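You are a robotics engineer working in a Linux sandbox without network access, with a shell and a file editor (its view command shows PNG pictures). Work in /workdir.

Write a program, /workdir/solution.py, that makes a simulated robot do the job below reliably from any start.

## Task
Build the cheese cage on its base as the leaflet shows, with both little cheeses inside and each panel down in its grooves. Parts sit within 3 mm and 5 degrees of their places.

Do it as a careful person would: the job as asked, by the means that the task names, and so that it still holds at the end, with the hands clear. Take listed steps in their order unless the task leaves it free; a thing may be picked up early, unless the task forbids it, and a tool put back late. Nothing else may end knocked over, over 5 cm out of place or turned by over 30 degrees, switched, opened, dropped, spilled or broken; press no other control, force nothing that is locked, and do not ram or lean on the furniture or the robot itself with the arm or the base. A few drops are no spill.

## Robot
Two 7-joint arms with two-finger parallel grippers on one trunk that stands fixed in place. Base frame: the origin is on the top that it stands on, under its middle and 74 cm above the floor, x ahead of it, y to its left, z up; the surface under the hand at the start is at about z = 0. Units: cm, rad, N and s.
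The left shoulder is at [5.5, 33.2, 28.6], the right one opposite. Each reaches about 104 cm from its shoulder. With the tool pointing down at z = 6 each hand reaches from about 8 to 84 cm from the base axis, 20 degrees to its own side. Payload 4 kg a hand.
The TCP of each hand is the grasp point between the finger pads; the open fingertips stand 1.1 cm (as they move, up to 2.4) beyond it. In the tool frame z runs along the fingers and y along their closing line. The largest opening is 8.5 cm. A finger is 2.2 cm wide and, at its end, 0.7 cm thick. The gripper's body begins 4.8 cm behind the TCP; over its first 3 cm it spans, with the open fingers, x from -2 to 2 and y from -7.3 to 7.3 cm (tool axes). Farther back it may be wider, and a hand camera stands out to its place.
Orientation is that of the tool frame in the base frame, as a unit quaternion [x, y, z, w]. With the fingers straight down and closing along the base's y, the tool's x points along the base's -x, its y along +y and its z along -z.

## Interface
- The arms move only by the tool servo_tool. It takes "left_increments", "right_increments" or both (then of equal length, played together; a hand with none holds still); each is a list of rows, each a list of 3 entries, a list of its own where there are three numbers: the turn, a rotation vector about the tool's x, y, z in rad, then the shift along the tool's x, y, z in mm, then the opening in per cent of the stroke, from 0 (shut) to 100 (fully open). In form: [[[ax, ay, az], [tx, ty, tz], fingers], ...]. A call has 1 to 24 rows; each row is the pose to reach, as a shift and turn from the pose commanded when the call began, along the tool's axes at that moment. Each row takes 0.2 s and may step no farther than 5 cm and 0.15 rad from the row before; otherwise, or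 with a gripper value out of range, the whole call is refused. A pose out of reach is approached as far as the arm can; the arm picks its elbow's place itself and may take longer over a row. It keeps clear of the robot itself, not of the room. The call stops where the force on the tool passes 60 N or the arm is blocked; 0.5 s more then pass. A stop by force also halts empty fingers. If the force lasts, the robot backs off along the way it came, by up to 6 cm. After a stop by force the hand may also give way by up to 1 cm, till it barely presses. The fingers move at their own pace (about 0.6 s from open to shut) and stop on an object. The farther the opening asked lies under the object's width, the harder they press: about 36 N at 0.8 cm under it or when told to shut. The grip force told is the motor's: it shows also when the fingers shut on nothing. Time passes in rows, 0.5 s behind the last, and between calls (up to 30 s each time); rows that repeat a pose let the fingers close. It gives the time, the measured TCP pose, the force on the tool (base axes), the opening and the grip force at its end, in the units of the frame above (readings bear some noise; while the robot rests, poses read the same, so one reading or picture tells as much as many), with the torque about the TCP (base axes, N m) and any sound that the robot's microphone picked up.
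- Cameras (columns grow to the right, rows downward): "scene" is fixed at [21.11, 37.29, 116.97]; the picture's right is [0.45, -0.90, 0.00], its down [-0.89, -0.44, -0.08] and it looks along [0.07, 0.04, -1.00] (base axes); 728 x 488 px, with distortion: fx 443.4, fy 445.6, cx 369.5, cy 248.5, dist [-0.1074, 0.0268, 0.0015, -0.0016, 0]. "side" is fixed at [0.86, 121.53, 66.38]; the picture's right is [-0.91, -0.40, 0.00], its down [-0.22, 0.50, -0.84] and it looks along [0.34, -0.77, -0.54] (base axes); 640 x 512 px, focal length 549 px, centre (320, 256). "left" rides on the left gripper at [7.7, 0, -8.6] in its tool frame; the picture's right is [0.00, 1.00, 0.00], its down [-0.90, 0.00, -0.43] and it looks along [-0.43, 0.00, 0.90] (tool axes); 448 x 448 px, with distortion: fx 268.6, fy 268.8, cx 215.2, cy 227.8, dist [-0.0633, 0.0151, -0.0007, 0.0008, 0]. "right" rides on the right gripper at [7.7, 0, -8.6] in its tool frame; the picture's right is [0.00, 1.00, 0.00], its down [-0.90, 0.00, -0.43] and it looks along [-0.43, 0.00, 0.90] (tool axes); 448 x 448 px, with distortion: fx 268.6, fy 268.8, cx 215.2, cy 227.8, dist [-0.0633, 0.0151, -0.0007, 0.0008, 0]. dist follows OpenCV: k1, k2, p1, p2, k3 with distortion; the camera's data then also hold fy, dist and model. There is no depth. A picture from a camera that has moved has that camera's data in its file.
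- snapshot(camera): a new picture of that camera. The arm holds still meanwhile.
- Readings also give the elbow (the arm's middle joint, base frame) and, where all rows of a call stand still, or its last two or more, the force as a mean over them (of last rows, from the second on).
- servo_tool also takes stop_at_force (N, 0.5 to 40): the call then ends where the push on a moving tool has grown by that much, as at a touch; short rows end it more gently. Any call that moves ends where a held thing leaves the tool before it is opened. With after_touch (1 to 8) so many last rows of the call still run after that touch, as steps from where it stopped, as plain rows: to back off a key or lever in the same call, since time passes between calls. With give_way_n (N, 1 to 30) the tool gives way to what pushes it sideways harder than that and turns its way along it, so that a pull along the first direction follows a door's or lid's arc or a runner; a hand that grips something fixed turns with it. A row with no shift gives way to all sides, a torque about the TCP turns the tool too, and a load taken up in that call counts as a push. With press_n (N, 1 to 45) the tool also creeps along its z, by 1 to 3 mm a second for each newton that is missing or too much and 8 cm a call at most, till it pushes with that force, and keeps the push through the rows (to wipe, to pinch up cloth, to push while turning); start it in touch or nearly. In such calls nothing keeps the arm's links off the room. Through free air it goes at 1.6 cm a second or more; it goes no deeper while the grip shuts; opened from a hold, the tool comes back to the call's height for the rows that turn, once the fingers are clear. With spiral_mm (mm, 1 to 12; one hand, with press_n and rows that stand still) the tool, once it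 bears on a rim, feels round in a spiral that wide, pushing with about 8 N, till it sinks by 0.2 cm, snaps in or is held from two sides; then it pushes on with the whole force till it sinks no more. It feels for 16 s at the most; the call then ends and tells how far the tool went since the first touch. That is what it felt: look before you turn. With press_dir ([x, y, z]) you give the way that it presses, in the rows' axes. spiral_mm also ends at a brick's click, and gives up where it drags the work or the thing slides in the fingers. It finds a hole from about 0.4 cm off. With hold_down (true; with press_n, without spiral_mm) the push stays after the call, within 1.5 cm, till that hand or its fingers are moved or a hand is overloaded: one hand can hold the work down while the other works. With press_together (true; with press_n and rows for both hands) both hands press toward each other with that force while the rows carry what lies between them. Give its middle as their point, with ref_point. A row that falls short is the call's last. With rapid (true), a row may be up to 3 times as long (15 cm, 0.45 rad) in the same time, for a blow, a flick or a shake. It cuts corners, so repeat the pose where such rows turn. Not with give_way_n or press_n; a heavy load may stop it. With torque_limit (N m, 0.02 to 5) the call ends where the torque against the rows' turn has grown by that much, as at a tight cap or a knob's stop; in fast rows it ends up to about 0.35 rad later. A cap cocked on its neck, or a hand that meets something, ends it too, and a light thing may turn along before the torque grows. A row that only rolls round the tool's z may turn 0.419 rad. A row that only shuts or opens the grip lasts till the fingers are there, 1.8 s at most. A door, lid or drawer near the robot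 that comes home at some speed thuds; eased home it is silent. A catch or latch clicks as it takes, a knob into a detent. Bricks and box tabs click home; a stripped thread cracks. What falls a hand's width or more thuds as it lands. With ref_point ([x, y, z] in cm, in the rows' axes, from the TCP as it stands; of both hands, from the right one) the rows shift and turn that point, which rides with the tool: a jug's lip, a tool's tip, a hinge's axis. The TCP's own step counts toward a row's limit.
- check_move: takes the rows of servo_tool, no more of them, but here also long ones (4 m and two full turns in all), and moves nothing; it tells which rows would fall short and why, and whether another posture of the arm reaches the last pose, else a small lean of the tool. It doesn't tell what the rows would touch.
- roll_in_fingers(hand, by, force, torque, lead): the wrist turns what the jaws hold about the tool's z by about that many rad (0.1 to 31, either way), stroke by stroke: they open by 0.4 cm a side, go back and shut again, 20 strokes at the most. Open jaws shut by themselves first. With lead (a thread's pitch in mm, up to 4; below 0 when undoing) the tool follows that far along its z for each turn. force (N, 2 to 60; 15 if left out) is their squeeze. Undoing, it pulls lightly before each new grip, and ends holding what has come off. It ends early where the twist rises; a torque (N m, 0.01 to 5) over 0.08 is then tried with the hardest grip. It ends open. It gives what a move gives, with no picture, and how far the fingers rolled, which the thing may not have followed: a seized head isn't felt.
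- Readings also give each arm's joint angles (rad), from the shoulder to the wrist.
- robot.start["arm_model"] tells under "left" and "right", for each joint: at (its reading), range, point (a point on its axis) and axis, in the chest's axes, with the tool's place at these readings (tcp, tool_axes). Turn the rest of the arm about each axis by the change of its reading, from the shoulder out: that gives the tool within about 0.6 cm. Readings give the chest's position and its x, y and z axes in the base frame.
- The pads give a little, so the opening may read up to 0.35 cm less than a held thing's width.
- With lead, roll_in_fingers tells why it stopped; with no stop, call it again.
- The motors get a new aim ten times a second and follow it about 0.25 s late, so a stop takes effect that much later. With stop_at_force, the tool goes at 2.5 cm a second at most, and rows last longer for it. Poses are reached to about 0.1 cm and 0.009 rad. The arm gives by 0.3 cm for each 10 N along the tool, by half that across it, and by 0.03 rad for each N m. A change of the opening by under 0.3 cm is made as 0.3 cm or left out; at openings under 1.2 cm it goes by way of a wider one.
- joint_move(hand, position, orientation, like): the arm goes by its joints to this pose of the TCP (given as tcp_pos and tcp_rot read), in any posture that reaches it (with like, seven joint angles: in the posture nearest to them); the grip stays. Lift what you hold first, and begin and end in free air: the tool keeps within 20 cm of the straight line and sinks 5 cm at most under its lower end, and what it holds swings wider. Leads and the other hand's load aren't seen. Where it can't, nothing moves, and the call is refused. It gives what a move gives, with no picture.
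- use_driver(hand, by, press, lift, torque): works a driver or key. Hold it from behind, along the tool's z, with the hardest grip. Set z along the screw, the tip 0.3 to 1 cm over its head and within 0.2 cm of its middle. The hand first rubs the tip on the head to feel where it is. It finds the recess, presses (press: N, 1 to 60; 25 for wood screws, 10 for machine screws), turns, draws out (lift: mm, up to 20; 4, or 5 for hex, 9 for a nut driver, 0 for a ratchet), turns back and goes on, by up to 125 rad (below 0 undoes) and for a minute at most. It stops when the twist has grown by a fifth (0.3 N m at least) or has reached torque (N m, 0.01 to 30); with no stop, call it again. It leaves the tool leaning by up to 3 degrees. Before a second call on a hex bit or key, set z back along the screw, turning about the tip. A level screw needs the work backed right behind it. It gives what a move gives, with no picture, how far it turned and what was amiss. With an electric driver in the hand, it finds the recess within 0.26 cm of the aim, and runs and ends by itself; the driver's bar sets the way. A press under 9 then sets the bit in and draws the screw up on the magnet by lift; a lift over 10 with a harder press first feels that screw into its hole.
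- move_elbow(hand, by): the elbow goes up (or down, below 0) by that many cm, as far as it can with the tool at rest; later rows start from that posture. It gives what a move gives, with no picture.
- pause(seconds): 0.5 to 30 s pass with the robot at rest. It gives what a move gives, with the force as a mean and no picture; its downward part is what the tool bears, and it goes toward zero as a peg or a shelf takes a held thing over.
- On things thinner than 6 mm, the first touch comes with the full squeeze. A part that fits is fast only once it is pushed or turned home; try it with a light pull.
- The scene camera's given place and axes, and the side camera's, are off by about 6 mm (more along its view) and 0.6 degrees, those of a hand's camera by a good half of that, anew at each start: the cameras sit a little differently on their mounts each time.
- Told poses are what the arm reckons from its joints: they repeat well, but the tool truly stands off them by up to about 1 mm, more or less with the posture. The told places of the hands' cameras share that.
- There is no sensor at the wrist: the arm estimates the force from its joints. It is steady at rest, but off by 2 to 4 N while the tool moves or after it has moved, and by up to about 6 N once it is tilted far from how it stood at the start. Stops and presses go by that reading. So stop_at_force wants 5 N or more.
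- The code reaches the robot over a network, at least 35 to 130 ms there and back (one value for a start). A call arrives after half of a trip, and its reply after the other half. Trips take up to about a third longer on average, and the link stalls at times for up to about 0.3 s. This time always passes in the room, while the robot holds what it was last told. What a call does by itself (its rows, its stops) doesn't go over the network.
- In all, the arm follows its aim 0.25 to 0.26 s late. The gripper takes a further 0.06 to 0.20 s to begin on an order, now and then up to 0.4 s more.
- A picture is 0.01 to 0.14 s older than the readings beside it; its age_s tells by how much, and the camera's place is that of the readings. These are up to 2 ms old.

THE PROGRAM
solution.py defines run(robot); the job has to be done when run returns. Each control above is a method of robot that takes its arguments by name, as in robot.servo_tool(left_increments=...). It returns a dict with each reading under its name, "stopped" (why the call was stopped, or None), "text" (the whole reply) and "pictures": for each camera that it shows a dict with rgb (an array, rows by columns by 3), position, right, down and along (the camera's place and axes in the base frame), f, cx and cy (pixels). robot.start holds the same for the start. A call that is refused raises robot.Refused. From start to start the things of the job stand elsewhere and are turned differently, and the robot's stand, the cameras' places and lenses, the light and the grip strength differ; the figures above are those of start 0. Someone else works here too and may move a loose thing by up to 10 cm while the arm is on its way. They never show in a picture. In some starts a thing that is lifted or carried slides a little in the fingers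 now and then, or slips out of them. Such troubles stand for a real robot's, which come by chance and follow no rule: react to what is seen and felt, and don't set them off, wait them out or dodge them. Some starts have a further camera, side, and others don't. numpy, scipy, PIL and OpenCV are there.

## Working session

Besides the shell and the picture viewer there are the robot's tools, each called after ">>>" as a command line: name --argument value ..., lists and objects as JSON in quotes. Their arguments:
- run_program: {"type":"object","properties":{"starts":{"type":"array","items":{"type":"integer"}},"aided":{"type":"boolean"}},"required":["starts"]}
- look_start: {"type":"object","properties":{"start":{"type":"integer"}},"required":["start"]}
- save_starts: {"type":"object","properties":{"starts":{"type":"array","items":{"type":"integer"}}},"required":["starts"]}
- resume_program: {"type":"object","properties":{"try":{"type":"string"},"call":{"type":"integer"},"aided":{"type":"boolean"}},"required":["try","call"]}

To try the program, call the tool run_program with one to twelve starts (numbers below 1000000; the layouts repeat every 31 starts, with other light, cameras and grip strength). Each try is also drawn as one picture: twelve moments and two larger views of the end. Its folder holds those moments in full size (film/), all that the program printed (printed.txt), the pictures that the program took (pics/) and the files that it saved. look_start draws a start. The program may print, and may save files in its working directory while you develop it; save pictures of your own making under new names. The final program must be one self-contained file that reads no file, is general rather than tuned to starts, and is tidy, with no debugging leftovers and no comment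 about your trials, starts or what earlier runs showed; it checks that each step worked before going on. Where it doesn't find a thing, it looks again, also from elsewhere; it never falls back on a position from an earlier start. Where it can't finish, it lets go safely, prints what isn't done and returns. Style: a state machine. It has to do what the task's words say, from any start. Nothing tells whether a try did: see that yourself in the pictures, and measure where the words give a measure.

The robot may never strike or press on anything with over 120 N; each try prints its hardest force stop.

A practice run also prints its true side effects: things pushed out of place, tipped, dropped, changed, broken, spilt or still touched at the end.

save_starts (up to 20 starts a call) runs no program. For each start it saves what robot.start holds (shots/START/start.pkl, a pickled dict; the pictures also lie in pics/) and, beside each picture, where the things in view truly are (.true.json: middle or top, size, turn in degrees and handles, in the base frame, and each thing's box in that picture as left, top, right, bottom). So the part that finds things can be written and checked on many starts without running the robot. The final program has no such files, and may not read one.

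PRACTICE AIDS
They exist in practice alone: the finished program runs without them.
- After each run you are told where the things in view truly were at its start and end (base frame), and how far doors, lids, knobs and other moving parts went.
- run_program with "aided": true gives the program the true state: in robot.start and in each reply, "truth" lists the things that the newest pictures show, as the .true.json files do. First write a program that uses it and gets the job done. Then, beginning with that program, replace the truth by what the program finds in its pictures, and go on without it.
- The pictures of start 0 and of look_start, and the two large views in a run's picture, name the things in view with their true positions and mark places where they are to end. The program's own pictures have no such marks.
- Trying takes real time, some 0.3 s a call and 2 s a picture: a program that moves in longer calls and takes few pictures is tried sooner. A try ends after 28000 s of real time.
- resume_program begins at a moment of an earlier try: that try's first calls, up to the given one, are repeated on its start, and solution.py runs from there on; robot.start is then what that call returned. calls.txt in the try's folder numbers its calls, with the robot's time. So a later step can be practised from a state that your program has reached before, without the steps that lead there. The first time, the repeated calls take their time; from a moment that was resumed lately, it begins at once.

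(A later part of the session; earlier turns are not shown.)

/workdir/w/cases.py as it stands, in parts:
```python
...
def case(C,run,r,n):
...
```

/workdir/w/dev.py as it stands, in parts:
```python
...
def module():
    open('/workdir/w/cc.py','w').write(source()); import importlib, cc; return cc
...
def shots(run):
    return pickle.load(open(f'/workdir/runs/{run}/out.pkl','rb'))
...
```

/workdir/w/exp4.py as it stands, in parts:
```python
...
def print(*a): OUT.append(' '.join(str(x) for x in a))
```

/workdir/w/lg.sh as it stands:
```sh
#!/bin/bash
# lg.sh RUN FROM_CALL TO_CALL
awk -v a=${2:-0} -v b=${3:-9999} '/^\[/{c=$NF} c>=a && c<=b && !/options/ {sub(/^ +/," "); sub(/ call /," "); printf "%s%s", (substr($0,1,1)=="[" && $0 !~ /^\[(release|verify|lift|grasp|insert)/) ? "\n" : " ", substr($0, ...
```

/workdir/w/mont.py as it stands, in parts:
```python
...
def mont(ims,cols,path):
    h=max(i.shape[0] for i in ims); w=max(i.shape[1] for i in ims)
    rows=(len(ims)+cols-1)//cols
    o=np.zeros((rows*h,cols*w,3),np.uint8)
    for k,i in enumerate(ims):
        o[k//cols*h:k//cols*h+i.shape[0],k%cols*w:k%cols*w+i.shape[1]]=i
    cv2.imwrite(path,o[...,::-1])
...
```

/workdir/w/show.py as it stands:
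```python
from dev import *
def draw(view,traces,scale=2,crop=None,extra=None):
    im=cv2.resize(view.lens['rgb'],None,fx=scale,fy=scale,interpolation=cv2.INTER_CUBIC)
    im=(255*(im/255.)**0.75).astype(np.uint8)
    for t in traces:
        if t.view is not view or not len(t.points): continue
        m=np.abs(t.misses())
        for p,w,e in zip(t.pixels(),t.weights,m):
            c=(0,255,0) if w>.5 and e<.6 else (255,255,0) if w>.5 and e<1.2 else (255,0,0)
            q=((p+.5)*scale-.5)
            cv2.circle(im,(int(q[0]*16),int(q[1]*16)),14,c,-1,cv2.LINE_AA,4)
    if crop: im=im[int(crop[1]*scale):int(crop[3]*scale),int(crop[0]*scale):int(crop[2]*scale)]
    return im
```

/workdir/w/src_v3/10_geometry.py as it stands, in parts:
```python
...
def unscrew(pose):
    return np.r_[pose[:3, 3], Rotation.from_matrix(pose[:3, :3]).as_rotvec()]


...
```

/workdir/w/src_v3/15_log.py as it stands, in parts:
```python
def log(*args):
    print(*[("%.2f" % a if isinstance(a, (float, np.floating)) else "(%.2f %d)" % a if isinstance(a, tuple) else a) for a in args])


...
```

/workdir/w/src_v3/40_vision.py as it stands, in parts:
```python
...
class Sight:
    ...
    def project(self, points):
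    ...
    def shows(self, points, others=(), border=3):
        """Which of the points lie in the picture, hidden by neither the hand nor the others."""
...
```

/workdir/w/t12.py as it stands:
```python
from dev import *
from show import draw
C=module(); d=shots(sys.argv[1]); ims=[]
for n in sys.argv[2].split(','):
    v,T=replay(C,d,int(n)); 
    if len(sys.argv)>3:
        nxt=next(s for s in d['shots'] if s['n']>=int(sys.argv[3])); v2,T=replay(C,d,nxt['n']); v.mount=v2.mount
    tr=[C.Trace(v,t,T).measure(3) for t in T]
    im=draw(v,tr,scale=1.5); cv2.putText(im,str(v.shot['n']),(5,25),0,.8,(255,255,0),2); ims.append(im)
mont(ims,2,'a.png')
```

>>> run_program --starts '[201,202]' --aided true

```text
start 201: the program ran to its end; ended at 1357 s after 767 calls; force stops 0; side effects: none; picture: runs/029_start201/film.png
truly, at the start (base frame, cm): cheese cage base middle [37.8, 32.2, 1.6], turned -12.0 degrees; grooved post middle [22.4, 67.3, 6.6], turned -97.0 degrees; grooved post middle [21.7, 61.3, 6.6], turned -97.0 degrees; grooved post middle [21.0, 55.3, 6.6], turned -97.0 degrees; grooved post middle [20.3, 49.4, 6.6], turned -97.0 degrees; draining block middle [32.3, 64.7, 0.9], turned -74.0 degrees; little cheese middle [12.1, 8.8, 1.1], turned 86.0 degrees; little cheese middle [41.5, -21.2, 1.1], turned 25.0 degrees; long gauze panel middle [29.3, 3.1, 5.6], turned -12.0 degrees; long gauze panel middle [30.2, 7.4, 5.6], turned -12.0 degrees; short gauze panel middle [31.1, 11.7, 5.6], turned -12.0 degrees; short gauze panel middle [32.0, 16.0, 5.6], turned -12.0 degrees; cage roof middle [55.5, 57.2, 2.7], turned 158.0 degrees; panel holder middle [30.7, 9.6, 1.1], turned -12.0 degrees; post holder middle [21.4, 58.3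, 1.2], turned -97.0 degrees; small beech board middle [24.0, -9.0, 0.4], turned -90.0 degrees
truly, at the end (base frame, cm): cheese cage base middle [37.8, 32.2, 1.6], turned -12.0 degrees; grooved post middle [29.3, 28.4, 6.8], turned -12.0 degrees; grooved post middle [46.3, 36.0, 6.8], turned 168.0 degrees; grooved post middle [44.0, 25.3, 6.8], turned 78.0 degrees; grooved post middle [31.6, 39.2, 6.8], turned -102.0 degrees; draining block middle [37.8, 32.2, 3.5], turned -12.0 degrees; little cheese middle [35.0, 32.9, 4.9], turned 2.0 degrees; little cheese middle [40.6, 31.6, 4.9], turned 29.0 degrees; short gauze panel middle [45.1, 30.7, 7.6], turned -102.0 degrees; short gauze panel middle [30.5, 33.8, 7.6], turned 78.0 degrees; cage roof middle [37.8, 32.3, 14.2], turned 168.0 degrees
placed 12 misses 8 cpu 135 | ?? call 117 little cheese [6.0, 10.7, 1.1] 89.0 0 err [-6.02  1.93  0.11] | grasp: the cheese is not where it was | gauge: the base is not where it was | gauge: the base is not where it was | gauge: the base is not where it was | gauge: the base is not where it was | ?? call 646 post holder [21.4, 58.3, 1.2] -97.0 0 err [-0.21 -2.29  0.01] | gauge: the base is not where it was | The cheese cage is built.

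start 202: the program ran to its end; ended at 984 s after 537 calls; force stops 0; side effects: none; picture: runs/029_start202/film.png
truly, at the start (base frame, cm): cheese cage base middle [41.6, 46.2, 1.6], turned 94.0 degrees; grooved post middle [15.1, 70.6, 6.6], turned -78.0 degrees; grooved post middle [16.4, 64.7, 6.6], turned -78.0 degrees; grooved post middle [17.6, 58.8, 6.6], turned -78.0 degrees; grooved post middle [18.8, 53.0, 6.6], turned -78.0 degrees; draining block middle [31.0, 76.3, 0.9], turned 135.0 degrees; little cheese middle [17.8, 35.4, 1.1], turned 107.0 degrees; little cheese middle [16.6, 17.5, 1.1], turned -130.0 degrees; long gauze panel middle [38.2, 14.4, 5.6], turned 8.0 degrees; long gauze panel middle [37.5, 18.7, 5.6], turned 8.0 degrees; short gauze panel middle [36.9, 23.1, 5.6], turned 8.0 degrees; short gauze panel middle [36.3, 27.4, 5.6], turned 8.0 degrees; cage roof middle [51.6, 75.9, 2.7], turned 97.0 degrees; panel holder middle [37.2, 20.9, 1.1], turned 8.0 degrees; post holder middle [17.0, 61.8, 1.2], turned -78.0 degrees; small beech board middle [24.0, 1.0, 0.4], turned -90.0 degrees
truly, at the end (base frame, cm): cheese cage base middle [41.6, 46.2, 1.6], turned 94.0 degrees; grooved post middle [35.6, 53.3, 6.8], turned -86.0 degrees; grooved post middle [47.7, 39.1, 6.8], turned 94.0 degrees; draining block middle [41.7, 46.3, 3.5], turned 95.0 degrees; little cheese middle [41.5, 49.0, 4.9], turned -173.0 degrees; little cheese middle [42.0, 43.2, 4.9], turned -155.0 degrees; long gauze panel middle [36.1, 45.9, 7.6], turned 94.0 degrees; long gauze panel middle [47.1, 46.5, 7.6], turned 94.0 degrees; short gauze panel middle [42.2, 38.6, 7.6], turned 4.0 degrees; short gauze panel middle [41.0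, 53.6, 7.6], turned -176.0 degrees; cage roof middle [41.6, 46.1, 14.2], turned 94.0 degrees
placed 12 misses 3 cpu 83 | !! call 46 servo_tool stopped in row 5 (left hand): the held thing left the tool; the comman | lift: the draining block has left the fingers | DROPPED draining block | The cheese cage is built.
```

```bash
cd /workdir/w; ./lg.sh 029_start201 0 800 | grep -E "gauge\]|back_off|recover" | cut -c1-330
```

```text
[gauge] draining block 37  viewpoint 0.22  gauged (0.99 247) [ 0.13 -0.04  0.  ]
[gauge] draining block 63  viewpoint 0.06  gauged (0.94 524) [-0.06  0.03 -0.  ]  seated draining block (0.93 254)
[gauge] cheese 96  viewpoint 0.05  gauged (0.89 611) [-0.04 -0.06 -0.  ]  seated cheese (0.94 63)
[recover] cheese 117
[gauge] cheese 156  viewpoint 0.48  gauged (0.94 438) [ 0.11 -0.03 -0.  ]
[gauge] cheese 191  viewpoint 0.16  gauged (0.91 627) [0.06 0.01 0.  ]  seated cheese (0.70 75)
[gauge] post 196  viewpoint 0.23  gauged (0.97 463) [-0.07 -0.03  0.  ]
[gauge] post 220  viewpoint 0.04  gauged (0.93 634) [0.02 0.02 0.  ]  seated post (0.89 115)
[gauge] post 246  viewpoint 0.58  gauged (0.95 686) [-0.03 -0.01 -0.  ]  seated post (0.94 115)
[gauge] post 270  viewpoint 1.01  gauged (0.96 737) [-0.04  0.01 -0.  ]  seated post (0.96 115)
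[gauge] post 293  viewpoint 1.62  gauged (0.89 798) [ 0.03 -0.04 -0.  ]  seated post (0.85 101)
[gauge] long panel 328  viewpoint 3.37  gauged (0.91 820) [-0.    0.03 -0.  ]  seated panel (0.89 86)
[gauge] long panel 359  viewpoint 3.53  gauged (0.88 1016) [-0.05 -0.05 -0.  ]  seated panel (0.86 92)
[gauge] short panel 400  viewpoint 4.30  gauged (0.92 905) [ 0.03 -0.05 -0.  ]  seated panel (0.99 62)
[gauge] short panel 442  viewpoint 4.51  gauged (0.88 863) [-0.01 -0.    0.  ]  seated panel (0.88 40)
[back_off] roof 469  missed at 0.98
[gauge] roof 470  viewpoint 8.02  far (0.00 0) (0.00 0)  gauged (0.00 0) [-0.  0. -0.] gauge: the base is not where it was
[recover] roof 472
[back_off] roof 513  missed at 1.09
[gauge] roof 514  viewpoint 8.02  far (0.00 0) (0.00 0)  gauged (0.00 0) [ 0.  0. -0.] gauge: the base is not where it was
[recover] roof 516
[back_off] roof 560  missed at 1.43
[gauge] roof 561  viewpoint 8.03  ?? 563 cage roof [38.0, 32.3, 20.3] 176.0 2 err [-0.46  0.11 -0.36] HELD  far (0.00 0) (0.00 0)  gauged (0.00 0) [0. 0. 0.] gauge: the base is not where it was
[recover] roof 563
[back_off] roof 604  missed at 1.86
[gauge] roof 605  viewpoint 8.03  ?? 607 cage roof [35.2, 33.1, 20.0] 176.0 3 err [-0.65  0.2  -0.95] HELD  far (0.00 0) (0.00 0)  gauged (0.00 0) [ 0.  0. -0.] gauge: the base is not where it was
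[recover] roof 607
[back_off] roof 647  missed at 1.82
[gauge] roof 648  viewpoint 8.00  ?? 651 cage roof [41.6, 34.7, 19.6] -138.0 22 err [-0.84 -0.53 -0.51] HELD  far (0.45 13) (0.71 9)  gauged (0.71 9) [ 0.09  0.16 -0.01]
[back_off] roof 657  missed at 1.83
[gauge] roof 658  viewpoint 8.00  ?? 661 cage roof [41.5, 34.6, 19.6] -138.0 22 err [-0.85 -0.46 -0.56] HELD  far (0.74 14) (0.52 9)  gauged (0.74 14) [-0.09  0.   -0.01]
[back_off] roof 667  missed at 1.81
[gauge] roof 668  viewpoint 8.03  ?? 670 cage roof [35.0, 33.0, 20.0] 176.0 3 err [-0.71  0.16 -0.86] HELD  far (0.00 0) (0.00 0)  gauged (0.00 0) [0. 0. 0.] gauge: the base is not where it was
[recover] roof 670
[back_off] roof 711  missed at 1.70
[gauge] roof 726  viewpoint 4.75  gauged (0.85 905) [-0.02  0.14 -0.  ]
[gauge] roof 763  viewpoint 0.03  gauged (0.88 193) [-0.09 -0.03 -0.  ]  seated roof (0.88 193)
```

```bash
cd /workdir/w; ./lg.sh 029_start201 443 520 | cut -c1-700; ./lg.sh 029_start201 700 770 | cut -c1-500; python3 t12.py 029_start201 456,461,465,471
```

```text
[choose] short panel 444  plan left roof [55.68 57.24  2.65] 158 t0 cost 0.14 lean 0.00 aside 0.00
[approach] roof 445  far (0.74 210) (0.92 209)  sight (0.92 209)  at [55.51 57.14  2.65] 158 t0 off 0.20 [grasp] roof 449  sight (0.82 239)  at [55.5  57.15  2.65] 158 t0 off 0.03  shut 2.60 [ 0.9 -1.1  1.6] None [lift] roof 454  lifted 2.56 [-0.6  1.2 -0.8] None  held 2.56 0.27 [ 0.03 -0.1  -0.01 -0.01] slid 0.24
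[carry] roof 457
[align] roof 461  held 2.56 0.23 [ 0.03 -0.01 -0.01 -0.02] slid 0.14  base (0.00 0) [-0.  0. -0.]
[engage] roof 463 [insert] roof 468  down [ 0.11 -0.    0.98] [ 1.8 -0.6  0.6] True 2.56
[back_off] roof 469  missed at 0.98
[gauge] roof 470  viewpoint 8.02  far (0.00 0) (0.00 0)  gauged (0.00 0) [-0.  0. -0.] gauge: the base is not where it was
[recover] roof 472
[survey] roof 472  still post holder 0.83 0.13  still panel holder 0.93 0.10  find base 0.60+0.32 0.60+0.32 0.43+0.84 0.43+0.82 [37.92 32.43  1.29] 168 t0
[carry] roof 506
[align] roof 509  held 2.56 0.22 [-0.02 -0.11 -0.   -0.01] slid 0.19  base (0.00 0) [ 0.  0. -0.]
[engage] roof 511 [insert] roof 512  down [ 0.06 -0.03  1.09] [ 0.  -0.8  3.5] True 2.56
[back_off] roof 513  missed at 1.09
[gauge] roof 514  viewpoint 8.02  far (0.00 0) (0.00 0)  gauged (0.00 0) [ 0.  0. -0.] gauge: the base is not where it was
[recover] roof 516
[survey] roof 516  ?? 530 cage roof [30.6, 7.4, 40.8] 146.0 7 err [-0.3   0.37 -0.14] HELD  ?? 532 cage roof [49.7, -0.4, 50.2] 158.0 44 err [-0.22  0.17 -0.42] HELD  ?? 537 cage roof [0.6, 63.2, 40.5] -68.0 1 err [ 0.07 -0.46 -0.05] HELD  still post holder 0.89 1.43  still panel holder 0.90 0.12  find base 0.60+0.34 0.60+0.34 0.43+0.84 0.43+0.83 [37.84 32.35  1.29] 168 t0

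[carry] roof 704
[align] roof 707  ?? 709 cage roof [37.2, 32.5, 17.2] 178.0 3 err [-0.63  0.14 -0.88] HELD  held 2.52 0.30 [-0.09 -0.68 -0.05 -0.03] slid 0.54  base (0.00 0) [0. 0. 0.]
[engage] roof 709 [insert] roof 710  down [0.02 0.02 1.7 ] [-1.6  0.5  0.3] True 2.52
[back_off] roof 711  missed at 1.70
[put_back] roof 712
[choose] roof 726  plan left roof [55.5  57.15  2.65] 158 t0 cost 0.11 lean 0.00 aside 0.00
[gauge] roof 726  viewpoint 4.75  gauged (0.85 905) [-0.02  0.14 -0.  ]
[choose] roof 730  plan left roof [55.5  57.15  2.65] 158 t0 cost 0.12 lean 0.00 aside 0.00
[approach] roof 730  far (0.45 205) (0.91 202)  sight (0.91 202)  at [54.82 57.42  2.65] 168 t0 off 2.61
[choose] roof 735  plan left roof [54.82 57.42  2.65] 168 t0 cost 0.09 lean 0.00 aside 0.00
[approach] roof 735  sight (0.91 209)  at [54.83 57.43  2.65] 168 t0 off 0.04 [grasp] roof 738  sight (0.93 204)  at [54.89 57.41  2.65] 168 t0 off 0.06  shut 2.56 [ 1.9 -2.6  1.8] None [lift] roof 747  lifted 2.56 [ 0.7 -0.1 -1.4] None  held 2.56 0.94 [-0.   -0.03  0.    0.  ] slid 0.12
[carry] roof 750
[align] roof 754  held 2.56 0.90 [ 0.01 -0.05  0.01  0.05] slid 0.68  base (0.00 0) [ 0.  0. -0.]  held 2.56 0.93 [ 0.01 -0.05  0.01  0.05] slid 0.01  base (0.00 0) [ 0.  0. -0.]
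[engage] roof 758 [insert] roof 759  down [ 0.01  0.02 -0.04] [-1.   1.   1.2] True 2.56 [release] roof 760
[gauge] roof 763  viewpoint 0.03  gauged (0.88 193) [-0.09 -0.03 -0.  ]  seated roof (0.88 193)
[choose] roof 765
[finish] roof 765
[report] roof 767 The cheese cage is built.
```

View /workdir/w/a.png

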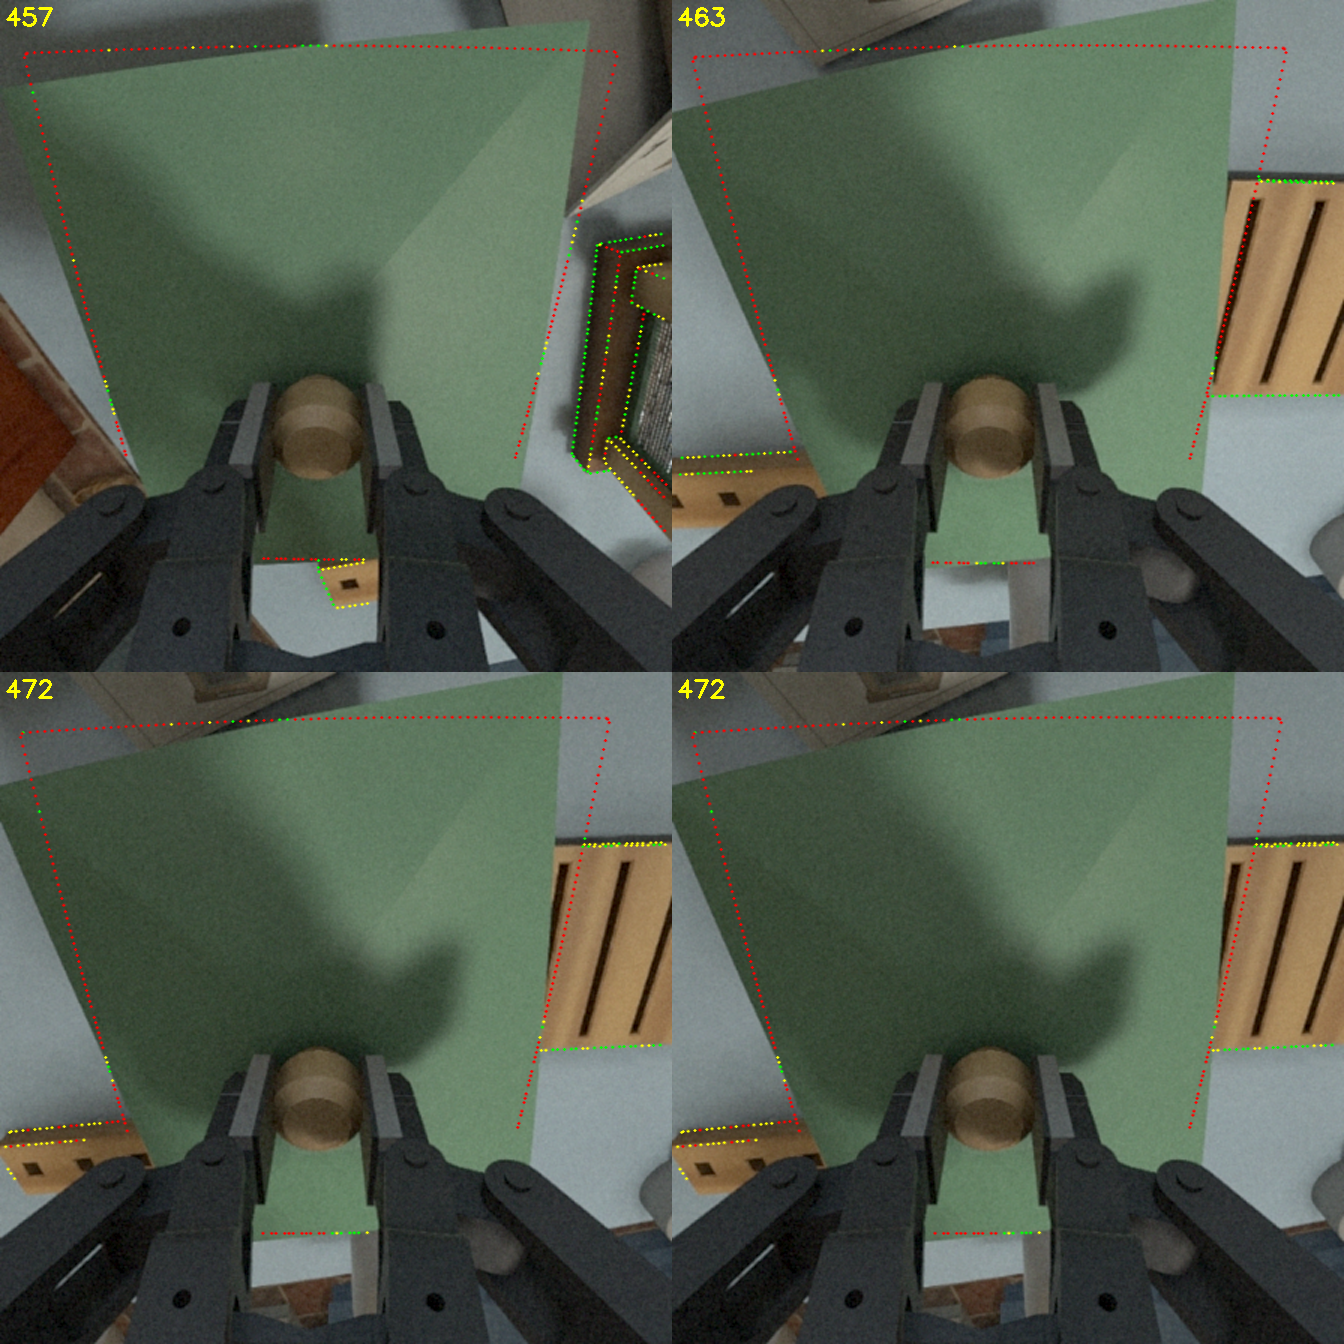

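```bash
cd /workdir/w; for s in 152 153; do echo "== $s"; ./lg.sh 027_start$s 0 2000 | grep -E "^\[(recover|survey|inspect|choose.*no way|put_back)" | sed -E 's/  still [a-z ]+ [0-9.]+ [0-9.]+//g; s/  viewpoint [0-9.]+//g' | tail -n +2 | cut -c1-300 | head -32; done
```

```text
== 152
[inspect] cheese 64  lies 0.87 [24.88 21.98  1.07] -0 t0
[inspect] cheese 101  lies 0.91 [ 8.43 10.09  1.07] 0 t1
[recover] post 156 DROPPED post
[survey] post 159  ?? 161 grooved post [18.6, 79.3, 1.3] -4.0 90 err [ 8.8  -0.02 -5.24]   hunt [0.77 0.76 0.76] [18.55 79.46  1.37]
[inspect] post 191  near hunt [0.89 0.89 0.88 0.88]  best (0.88 390) (0.87 390) (0.84 282) (0.83 282) (0.82 278) (0.68 498)  lies 0.88 [18.63 79.35  1.31] -4 t90
[recover] post 242 DROPPED post
[survey] post 245  ?? 248 grooved post [10.4, 87.1, 3.6] 26.0 114 err [ 5.97 -2.98 -2.94]   hunt [0.34 0.34 0.34] [12.87 87.76  5.23]
[inspect] post 278  near hunt [0.38 0.37 0.37 0.37]  best (0.39 216) (0.40 222) (0.36 217) (0.35 206) (0.39 272) (0.36 216)  lies 0 [12.87 87.76  5.23] 136 t151 inspect: the post is not where it was
[recover] post 282
[survey] post 285  hunt [0.36 0.36 0.36] [12.69 87.72  5.32]
[inspect] post 317  near hunt [0.36 0.36 0.36 0.36]  best (0.34 228) (0.37 254) (0.34 227) (0.36 247) (0.31 207) (0.34 243)  lies 0 [12.69 87.72  5.32] 45 t28 inspect: the post is not where it was
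[recover] post 322
[survey] post 325  hunt [0.37 0.36 0.36] [12.85 87.6   5.38]
[inspect] post 358  near hunt [0.34 0.33 0.33 0.33]  best (0.60 224) (0.59 249) (0.59 249) (0.55 231) (0.54 301) (0.53 254)  lies 0.60 [10.42 87.69  3.53] -74 t114
[recover] post 408 DROPPED post
[survey] post 411  ?? 414 grooved post [11.5, 57.5, 6.8] -11.0 0 err [ -2.42 -10.72   0.06]   hunt [0.13 0.13 0.13] [11.29 56.78  8.68]  hunt [1.91 1.91 1.9 ] [15.33 20.45  1.66]
[inspect] post 476  near hunt [0.43 0.42 0.41 0.41]  best (0.91 422) (0.90 439) (0.87 429) (0.89 404) (0.87 331) (0.82 322)  lies 0.91 [10.42 87.1   3.63] 122 t114
[inspect] post 480  near hunt [0.78 0.77 0.77 0.77]  best (0.31 241) (0.33 328) (0.33 329) (0.30 300) (0.30 318) (0.31 329)  lies 0 [15.33 20.45  1.66] 24 t97 inspect: the post is not where it was
[recover] post 487
[survey] post 491  hunt [0. 0. 0.] [-1.11 -0.24  5.42]  hunt [1.94 1.94 1.94] [15.35 20.42  1.72]
[inspect] post 558  near hunt [0.91 0.91 0.91 0.9 ]  best (0.39 271) (0.37 321) (0.31 242) (0.35 323) (0.33 328) (0.33 328)  lies 0 [15.35 20.42  1.72] 21 t97 inspect: the post is not where it was
[recover] post 565
[survey] post 569  hunt [0. 0. 0.] [-1.62  0.21  5.71]  hunt [1.89 1.89 1.89] [15.45 20.37  1.73]
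[inspect] post 637  near hunt [0.93 0.93 0.93 0.93]  best (0.29 327) (0.28 326) (0.27 327) (0.27 327) (0.25 332) (0.25 332)  lies 0 [15.45 20.37  1.73] 22 t97 inspect: the post is not where it was
[recover] post 645
[survey] post 649  hunt [0. 0. 0.] [-0.91  0.56  6.06]  hunt [1.91 1.91 1.91] [15.21 20.46  1.53]
[inspect] post 718  near hunt [0.92 0.92 0.92 0.92]  best (0.31 270) (0.27 239) (0.34 331) (0.33 332) (0.27 272) (0.31 333)  lies 0 [15.21 20.46  1.53] 23 t95 inspect: the post is not where it was
[recover] post 724
[survey] post 728  hunt [0. 0. 0.] [-2.08 -1.31  5.72]  hunt [1.93 1.92 1.92] [15.08 20.32  1.22]
[inspect] post 795  near hunt [0.75 0.75 0.75 0.75]  best (0.19 242) (0.19 246) (0.17 236) (0.16 248) (0.16 248) (0.13 244)  lies 0 [15.08 20.32  1.22] 12 t91 inspect: the post is not where it was
[recover] post 804
[survey] post 807  hunt [0. 0. 0.] [ 0.55 -0.51  5.97]  hunt [1.91 1.9  1.9 ] [15.47 20.4   2.14]
== 153
[recover] draining block 59 DROPPED draining block
[survey] draining block 63  find draining block  False  hunt [0.54 0.54 0.52] [33.51 29.59  5.8 ]
[inspect] draining block 96  ?? 100 draining block [33.1, 30.6, 3.5] 177.0 0 err [-0.41  1.01 -2.3 ]   near hunt [0.39 0.34 0.34 0.34]  best (0.96 460) (0.96 460) (0.95 460) (0.95 460) (1.00 253) (1.00 241)  lies 0.96 [33.13 30.55  3.47] -3 t1
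[inspect] cheese 106  lies 0.72 [15.67 -9.09  1.66] 58 t17
[inspect] cheese 139  lies 0.80 [15.34 17.61  1.03] -180 t1
[recover] post 183 DROPPED post
[survey] post 186  ?? 189 grooved post [37.1, 56.0, 2.3] -160.0 81 err [ 9.03  3.72 -4.24]   hunt [1.88 1.88 1.87] [36.9  56.19  1.86]
[inspect] post 219  near hunt [0.7  0.7  0.7  0.67]  best (0.91 505) (0.88 391) (0.88 392) (0.73 522) (0.82 278) (0.69 495)  lies 0.91 [37.15 55.97  2.39] -159 t80
[recover] post 262 DROPPED post
[survey] post 265  ?? 267 grooved post [30.9, 38.8, 4.5] 84.0 98 err [ 2.93 -7.51 -2.04]   hunt [0.4 0.4 0.4] [30.81 39.29  4.59]
[inspect] post 297  near hunt [0.29 0.29 0.29 0.29]  best (0.56 347) (0.55 240) (0.53 251) (0.54 321) (0.52 183) (0.51 185)  lies 0.56 [31.03 39.71  5.2 ] -2 t29
[recover] post 306
[survey] post 309  hunt [0.4 0.4 0.4] [30.99 39.21  4.81]
[inspect] post 342  near hunt [0.23 0.23 0.23 0.22]  best (0.40 192) (0.40 194) (0.41 201) (0.39 237) (0.36 193) (0.36 202)  lies 0 [30.99 39.21  4.81] -57 t139 inspect: the post is not where it was
[recover] post 347
[survey] post 350  hunt [0.43 0.43 0.43] [31.   39.31  4.61]
[inspect] post 383  near hunt [0.28 0.28 0.25 0.25]  best (0.39 258) (0.37 226) (0.35 229) (0.39 272) (0.35 220) (0.38 259)  lies 0 [31.   39.31  4.61] -46 t44 inspect: the post is not where it was
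[recover] post 388
[survey] post 391  hunt [0.4 0.4 0.4] [30.94 39.34  4.7 ]
[inspect] post 424  near hunt [0.26 0.26 0.26 0.26]  best (0.57 268) (0.53 321) (0.42 211) (0.42 228) (0.44 281) (0.41 268)  lies 0.57 [30.92 39.44  5.43] -101 t160
[recover] post 467 DROPPED post
[survey] post 470  ?? 472 grooved post [30.7, 41.0, 3.1] -38.0 106 err [-0.22  1.56 -2.33]   ?? 472 grooved post [38.9, 47.4, 1.3] 35.0 90 err [ 7.98  7.96 -4.13]   hunt [2.3 2.3 2.3] [39.12 47.59  1.45]  hunt [1.04 1.03 1.03] [30.86 41.31  2.92]
[inspect] post 502  near hunt [0.67 0.67 0.67 0.65]  best (0.77 376) (0.66 372) (0.57 375) (0.56 482) (0.56 281) (0.55 483)  lies 0.77 [38.96 47.4   1.3 ] 53 t90
[inspect] post 507  near hunt [0.6  0.59 0.59 0.58]  best (0.44 264) (0.43 268) (0.44 309) (0.41 252) (0.42 273) (0.36 227)  lies 0 [30.86 41.31  2.92] -40 t108 inspect: the post is not where it was
[recover] post 512
[survey] post 515  hunt [1.04 1.03 1.03] [30.88 41.2   2.98]
[inspect] post 548  near hunt [0.61 0.61 0.6  0.59]  best (0.93 280) (0.91 279) (0.78 394) (0.56 321) (0.52 325) (0.44 321)  lies 0.93 [30.68 40.98  3.05] -94 t106
[choose] post 553 choose: there is no way to put a post in place
[recover] post 553
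[choose] post 556 choose: there is no way to put a post in place
[recover] post 556
[choose] post 559 choose: there is no way to put a post in place
```

```bash
cd /workdir/w; for s in 154 155 160; do echo "== $s"; ./lg.sh 027_start$s 0 2000 | grep -E "^\[(recover|survey|inspect|choose.*no way|put_back)" | sed -E 's/  still [a-z ]+ [0-9.]+ [0-9.]+//g; s/  viewpoint [0-9.]+//g' | tail -n +2 | cut -c1-300 | head -16; done; cat t32.py cases.py
```

```text
== 154
[recover] draining block 49
[survey] draining block 53  find draining block 0.90+0.88 [25.57 -4.01  0.9 ] 2 t0
[inspect] cheese 113  lies 0.87 [ 94.67 -15.81   1.08] -0 t0
[inspect] cheese 156  lies 0.89 [82.08  3.5   1.87] 124 t21
[recover] long panel 300 DROPPED panel
[survey] long panel 303  ?? 306 long gauze panel [64.7, -7.5, 7.2] 93.0 0 err [-5.69  0.37  1.6 ]   hunt [-0.15 -0.15 -0.15] [43.19 -9.65 12.6 ]  hunt [0.12 0.11 0.11] [75.67 17.09  6.38]
[inspect] long panel 368  near hunt [0.2  0.19 0.19 0.18]  best (0.81 221) (0.81 221) (0.80 221) (0.80 221) (0.81 219) (0.80 219)  lies 0.81 [64.63 -7.53  7.08] 93 t0
[recover] long panel 431 DROPPED panel
[survey] long panel 434  ?? 438 long gauze panel [54.4, -7.8, 4.2] 89.0 35 err [ 5.87  1.48 -3.35]   hunt [1.14 1.13 1.11] [54.39 -7.83  4.2 ]
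[inspect] long panel 468  near hunt [0.5  0.5  0.49 0.48]  best (0.86 241) (0.85 236) (0.84 236) (0.84 243) (0.85 240) (0.84 235)  lies 0.86 [54.33 -7.83  4.22] 89 t35
[choose] long panel 476 choose: there is no way to put a long panel in place
[recover] long panel 476
[choose] long panel 479 choose: there is no way to put a long panel in place
[recover] long panel 479
[choose] long panel 482 choose: there is no way to put a long panel in place
[recover] long panel 482
== 155
[inspect] cheese 63  lies 0.76 [44.1  19.73  1.05] 0 t0
[inspect] cheese 99  lies 0.86 [16.52  2.07  1.51] 120 t13
[recover] long panel 248 DROPPED panel
[survey] long panel 251  ?? 254 long gauze panel [27.4, 47.0, 7.9] -4.0 5 err [ 1.14 29.78  2.3 ]   hunt [0.17 0.15 0.13] [27.33 47.26  7.97]  hunt [0.53 0.53 0.52] [59.44 24.07  4.83]
[inspect] long panel 317  near hunt [0.36 0.35 0.35 0.35]  best (0.29 290) (0.28 288) (0.28 287) (0.28 287) (0.27 289) (0.28 289)  lies 0 [59.44 24.07  4.83] 94 t168 inspect: the panel is not where it was
[recover] long panel 325
[survey] long panel 328  hunt [0.2  0.2  0.18] [27.42 47.09  8.01]  hunt [0.62 0.62 0.61] [59.45 23.95  4.86]
[inspect] long panel 395  near hunt [0.35 0.33 0.3  0.3 ]  best (0.32 291) (0.30 291) (0.27 291) (0.27 291) (0.26 292) (0.26 290)  lies 0 [59.45 23.95  4.86] 94 t170 inspect: the panel is not where it was
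[recover] long panel 404
[survey] long panel 407  hunt [0.16 0.12 0.11] [27.36 47.07  7.63]  hunt [0.6 0.6 0.6] [59.43 24.02  4.92]
[inspect] long panel 474  near hunt [0.28 0.27 0.26 0.25]  best (0.38 269) (0.37 269) (0.37 268) (0.37 269) (0.29 254) (0.27 254)  lies 0 [59.43 24.02  4.92] 95 t10 inspect: the panel is not where it was
[recover] long panel 481
[survey] long panel 484  hunt [0.16 0.15 0.14] [27.36 47.49  7.96]  hunt [0.53 0.52 0.52] [59.47 24.12  4.53]
[inspect] long panel 550  near hunt [0.36 0.36 0.35 0.35]  best (0.32 294) (0.27 293) (0.27 295) (0.27 293) (0.27 295) (0.27 293)  lies 0 [59.47 24.12  4.53] -87 t12 inspect: the panel is not where it was
[recover] long panel 559
[survey] long panel 562  hunt [0.19 0.18 0.17] [27.41 47.24  8.19]  hunt [0.55 0.54 0.53] [59.48 23.97  4.71]
== 160
[inspect] cheese 63  lies 0.78 [70.35 -0.48  0.94] -1 t6
[recover] cheese 86 DROPPED cheese
[survey] cheese 89  ?? 93 little cheese [64.5, 3.7, 1.1] 89.0 0 err [-28.83   3.68   0.05]   find cheese 0.87+0.92 [64.43  3.46  1.05] -0 t0
[inspect] cheese 123  lies 0.84 [64.47  3.63  1.01] 0 t0
[inspect] cheese 164  lies 0.86 [93.37 -0.14  1.21] 119 t11
[recover] cheese 186 DROPPED cheese
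[survey] cheese 189  ?? 193 little cheese [59.5, 0.5, 1.1] -55.0 0 err [21.7  -0.85 -3.8 ]   find cheese 0.85+0.87 [59.53  0.29  1.05] -0 t0
[inspect] cheese 223  lies 0.89 [59.51  0.46  1.03] -120 t1
[recover] post 277 DROPPED post
[survey] post 280  ?? 284 grooved post [21.7, -15.1, 6.0] -28.0 58 err [ 5.55 -1.49 -0.54]   hunt [0.36 0.33 0.33] [ 18.29 -12.31   9.73]
[inspect] post 314  near hunt [0.05 0.05 0.05 0.05]  best (0.30 162) (0.28 164) (0.30 189) (0.33 202) (0.27 182) (0.23 157)  lies 0 [ 18.29 -12.31   9.73] 157 t37 inspect: the post is not where it was
[recover] post 321
[survey] post 324  hunt [0.39 0.38 0.37] [ 18.1  -12.27  10.82]
[inspect] post 359  near hunt [0.24 0.24 0.24 0.23]  best (0.34 187) (0.33 192) (0.32 184) (0.31 190) (0.34 225) (0.33 216)  lies 0 [ 18.1  -12.27  10.82] 76 t30 inspect: the post is not where it was
[recover] post 366
[survey] post 369  hunt [0.37 0.36 0.36] [ 18.32 -12.28   9.72]
from cases import *
from show import draw
import time
C=module(); ims=[]
sel=sys.argv[2:] 
for run,r,n in cases(C,(sys.argv[1]+'_*',)):
    if sel and str(n) not in sel: continue
    job,V,part,fell,T=case(C,run,r,n); V=[v for v in V if v.cam!='scene']
    _,j0,d=state_at(C,run,60); back=[]
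    first=min(k for k in d['states'] if k>0); _,j0,_=state_at(C,run,first)
    for s in d['shots'][:15]:
        if s['cam']=='scene': continue
        k=s['cam']=='right'; v=C.View(s['pic'],s['poses'][k],job.room.hands[k].mount); back.append((v.eye,(v.like('table')<.5)&(v.depths(j0.things,.5)==C.FAR)))
    things=list(job.things)
    for name,(rr,p) in getattr(C,'prev',{}).items():
        if rr==run: things.append(p)
    part.carrier=None; part.local=fell
    t=time.process_time(); cl=C.Clues(V,part,things,back); t1=time.process_time(); m=cl.hunt()
    C.prev={**getattr(C,'prev',{}),(run,n):(run,part)} if part.shape is not C.BLOCK and n!=332 and n!=334 else getattr(C,'prev',{})
    print(run,n,part.name,'%.2f'%m,C.where(part),[(t['centre'],t['yaw'],t['tilt']) for t in T if np.linalg.norm(part.middle-t['centre'])<6] or T and 'MISS','cpu %.1f %.1f'%(t1-t,time.process_time()-t1),flush=True)
    c=part.middle[None]; vs=[v for v in V if v.shows(c,border=30)[0]]
    if vs:
        v=min(vs,key=lambda v:np.linalg.norm(v.eye-c[0])); u=v.project(c)[0]
        im=cv2.warpAffine(v.lens['rgb'],np.array([[2,0,140-2*u[0]],[0,2,140-2*u[1]]]),(280,280)); cv2.putText(im,run[-3:]+' %d'%n,(4,18),0,.6,(255,255,0),2)
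        for p in C.Trace(v,part,[]).pixels(): cv2.circle(im,tuple(int(round(x)) for x in (p-u)*2+140),1,(255,0,255),-1)
        ims.append(im)
mont(ims,6,'a.png')
"""drop cases: for each survey after a drop, its views and the true place of the dropped part"""
from dev import *
import re
def cases(C,pats=('026_*',)):
  for f in sorted(x for p in pats for x in glob.glob('/workdir/runs/%s/log.txt'%p)):
    run=f.split('/')[3]; L=open(f).read().split('\n')
    for i,l in enumerate(L):
        if l.startswith('DROPPED'):
            n=int(next(x for x in L[i:] if x.startswith('[survey]')).split()[-1]); r=int(next(x for x in L[:i][::-1] if x.startswith('[recover]')).split()[-1])
            yield run,r,n
def case(C,run,r,n):
    _,before,d=state_at(C,run,r); name,job,d=state_at(C,run,n)
    S=[s for s in d['shots'] if s['n']>n][:15]; V=[]
    for s in S:
        k={'left':0,'right':1}.get(s['cam']); bl=[] if k is None else [C.Thing('g',C.hand_shape(8.5),s['poses'][k])]; balls=[C.MAST]
        for j,h in enumerate(job.room.hands):
            *links,tool=h.chain.balls(s['angles'][j]); balls+=([] if j==k else links+[C.carry_balls(tool,C.hand_balls(8.5))])+[h.chain.column]
        v=C.View(s['pic'],np.eye(4) if k is None else s['poses'][k],job.room.scene_mount if k is None else job.room.hands[k].mount,bl+[C.Balls(np.vstack(balls))]); v.cam=s['cam']; v.shot=s; V.append(v)
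    part=job.plan.part; kind=[k for k,s in NAMES(C).items() if s is part.shape][0]
    T=[]
    for s in S:
        for t in s['truth'] or []:
            if t['name']==kind and not any(np.linalg.norm(np.subtract(o['centre'],t['centre']))<.3 for o in T) and not any(o.shape is part.shape and np.linalg.norm(o.middle-t['centre'])<.6 for o in job.things): T.append(t)
    return job,V,part,before.plan.part.pose,T
if __name__=='__main__':
    C=module(); ims=[]; seen=[]
    for run,r,n in cases(C):
        job,V,part,fell,T=case(C,run,r,n)
        T=[t for t in T if (run,tuple(np.round(t['centre']))) not in seen]; seen+=[(run,tuple(np.round(t['centre']))) for t in T]
        print(run,r,n,part.name,'from',C.move(fell,part.shape.middle).round(),[(t['centre'],t['yaw'],t['tilt']) for t in T])
        for t in T[:1]:
            c=np.array([t['centre']]); vs=[v for v in V if v.cam!='scene' and v.shows(c,border=30)[0]]
            if not vs: continue
            v=min(vs,key=lambda v:np.linalg.norm(v.eye-c[0])); u=v.project(c)[0]
            im=cv2.warpAffine(v.lens['rgb'],np.array([[2,0,140-2*u[0]],[0,2,140-2*u[1]]]),(280,280)); cv2.putText(im,run[-3:]+' %d'%n,(4,18),0,.6,(255,255,0),2); ims.append(im)
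    mont(ims,6,'a.png')
```

```bash
cd /workdir/runs; for f in */log.txt; do grep -n "left the tool\|has left the fingers" $f | grep -v injected | head -3 | sed "s|^|$f |" | cut -c1-170; done; ls -d */ | wc -l; du -sh /workdir/runs; df -h /workdir | tail -1
```

```text
012_start124/log.txt 347:   !! call 593 joint_move stopped (left hand): the held thing left the tool; the commanded pose is now the measured one
012_start124/log.txt 349:survey: the left arm stopped (left hand): the held thing left the tool; the commanded pose is now the measured one
015_start124/log.txt 133:   !! call 154 joint_move stopped (left hand): the held thing left the tool; the commanded pose is now the measured one
015_start124/log.txt 135:carry: the left arm stopped (left hand): the held thing left the tool; the commanded pose is now the measured one
017_start141/log.txt 174:   !! call 203 joint_move stopped (left hand): the held thing left the tool; the commanded pose is now the measured one
017_start141/log.txt 176:carry: the left arm stopped (left hand): the held thing left the tool; the commanded pose is now the measured one
025_start135/log.txt 55:   !! call 84 servo_tool stopped in row 4 (right hand): the held thing left the tool; the comma
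025_start135/log.txt 56:  lifted 0.00 [1.  1.6 0.1] stopped in row 4 (right hand): the held thing left the tool; the commanded pose is now the measured one
025_start135/log.txt 58:lift: the cheese has left the fingers
025_start142/log.txt 60:   !! call 85 joint_move stopped (left hand): the held thing left the tool; the commanded pose 
025_start142/log.txt 62:carry: the left arm stopped (left hand): the held thing left the tool; the commanded pose is now the measured one
027_start153/log.txt 35:   !! call 59 servo_tool stopped in row 4 (left hand): the held thing left the tool; the comman
027_start153/log.txt 37:back_off: the draining block has left the fingers
029_start202/log.txt 27:   !! call 46 servo_tool stopped in row 5 (left hand): the held thing left the tool; the comman
029_start202/log.txt 28:  lifted 2.84 [-1.  -1.   0.9] stopped in row 5 (left hand): the held thing left the tool; the commanded pose is now the measured one
029_start202/log.txt 30:lift: the draining block has left the fingers
81
8.5G	/workdir/runs
/dev/vda        252G   11G   72G  13% /
```

```bash
cd /workdir/w; cat > t33.py <<'EOF'
from cases import *
C=module(); ims=[]
for run,r,n,c in (('027_start152',242,245,(10.4,87.1,3.6)),('027_start153',262,265,(30.9,38.8,4.5)),('027_start160',277,280,(21.7,-15.1,6)),('027_start155',248,251,(27.4,47,7.9))):
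    job,V,part,fell,T=case(C,run,r,n); d=shots(run); c=np.array([c])
    vs=sorted([v for v in V if v.cam!='scene' and v.shows(c,border=30)[0]],key=lambda v:np.linalg.norm(v.eye-c[0]))
    print(run,len(vs),[round(float(np.linalg.norm(v.eye-c[0]))) for v in vs])
    for v in vs[:2]:
        k=v.cam=='right'; s=min([s for s in d['shots'][:15] if s['cam']==v.cam],key=lambda s:np.linalg.norm(s['poses'][k]-v.carried))
        print('  ',C.unscrew(np.linalg.inv(s['poses'][k])@v.carried))
        a=cv2.GaussianBlur(np.float32(s['pic']['rgb']),(0,0),.8); b=cv2.GaussianBlur(np.float32(v.lens['rgb']),(0,0),.8)
        u=v.project(c)[0]; M=np.array([[2,0,160-2*u[0]],[0,2,160-2*u[1]]])
        df=np.clip(128+600*np.log((b+8)/(a+8)),0,255).astype(np.uint8)
        ims+=[cv2.warpAffine(v.lens['rgb'],M,(320,320)),cv2.warpAffine(df,M,(320,320))]
mont(ims,4,'a.png')
EOF
python3 t33.py
```

```text
027_start152 1 [53]
   [-0.05  0.02 -0.03 -0.    0.01 -0.  ]
027_start153 2 [50, 74]
   [-0.02  0.01 -0.   -0.    0.    0.  ]
   [ 0.05 -0.05 -0.02 -0.    0.01 -0.  ]
027_start160 3 [50, 52, 74]
   [-0.04  0.09  0.01  0.   -0.   -0.01]
   [0.05 0.01 0.06 0.   0.   0.01]
027_start155 2 [49, 53]
   [-0.02  0.02  0.09 -0.   -0.    0.01]
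   [ 0.05  0.06 -0.04  0.   -0.    0.  ]
```

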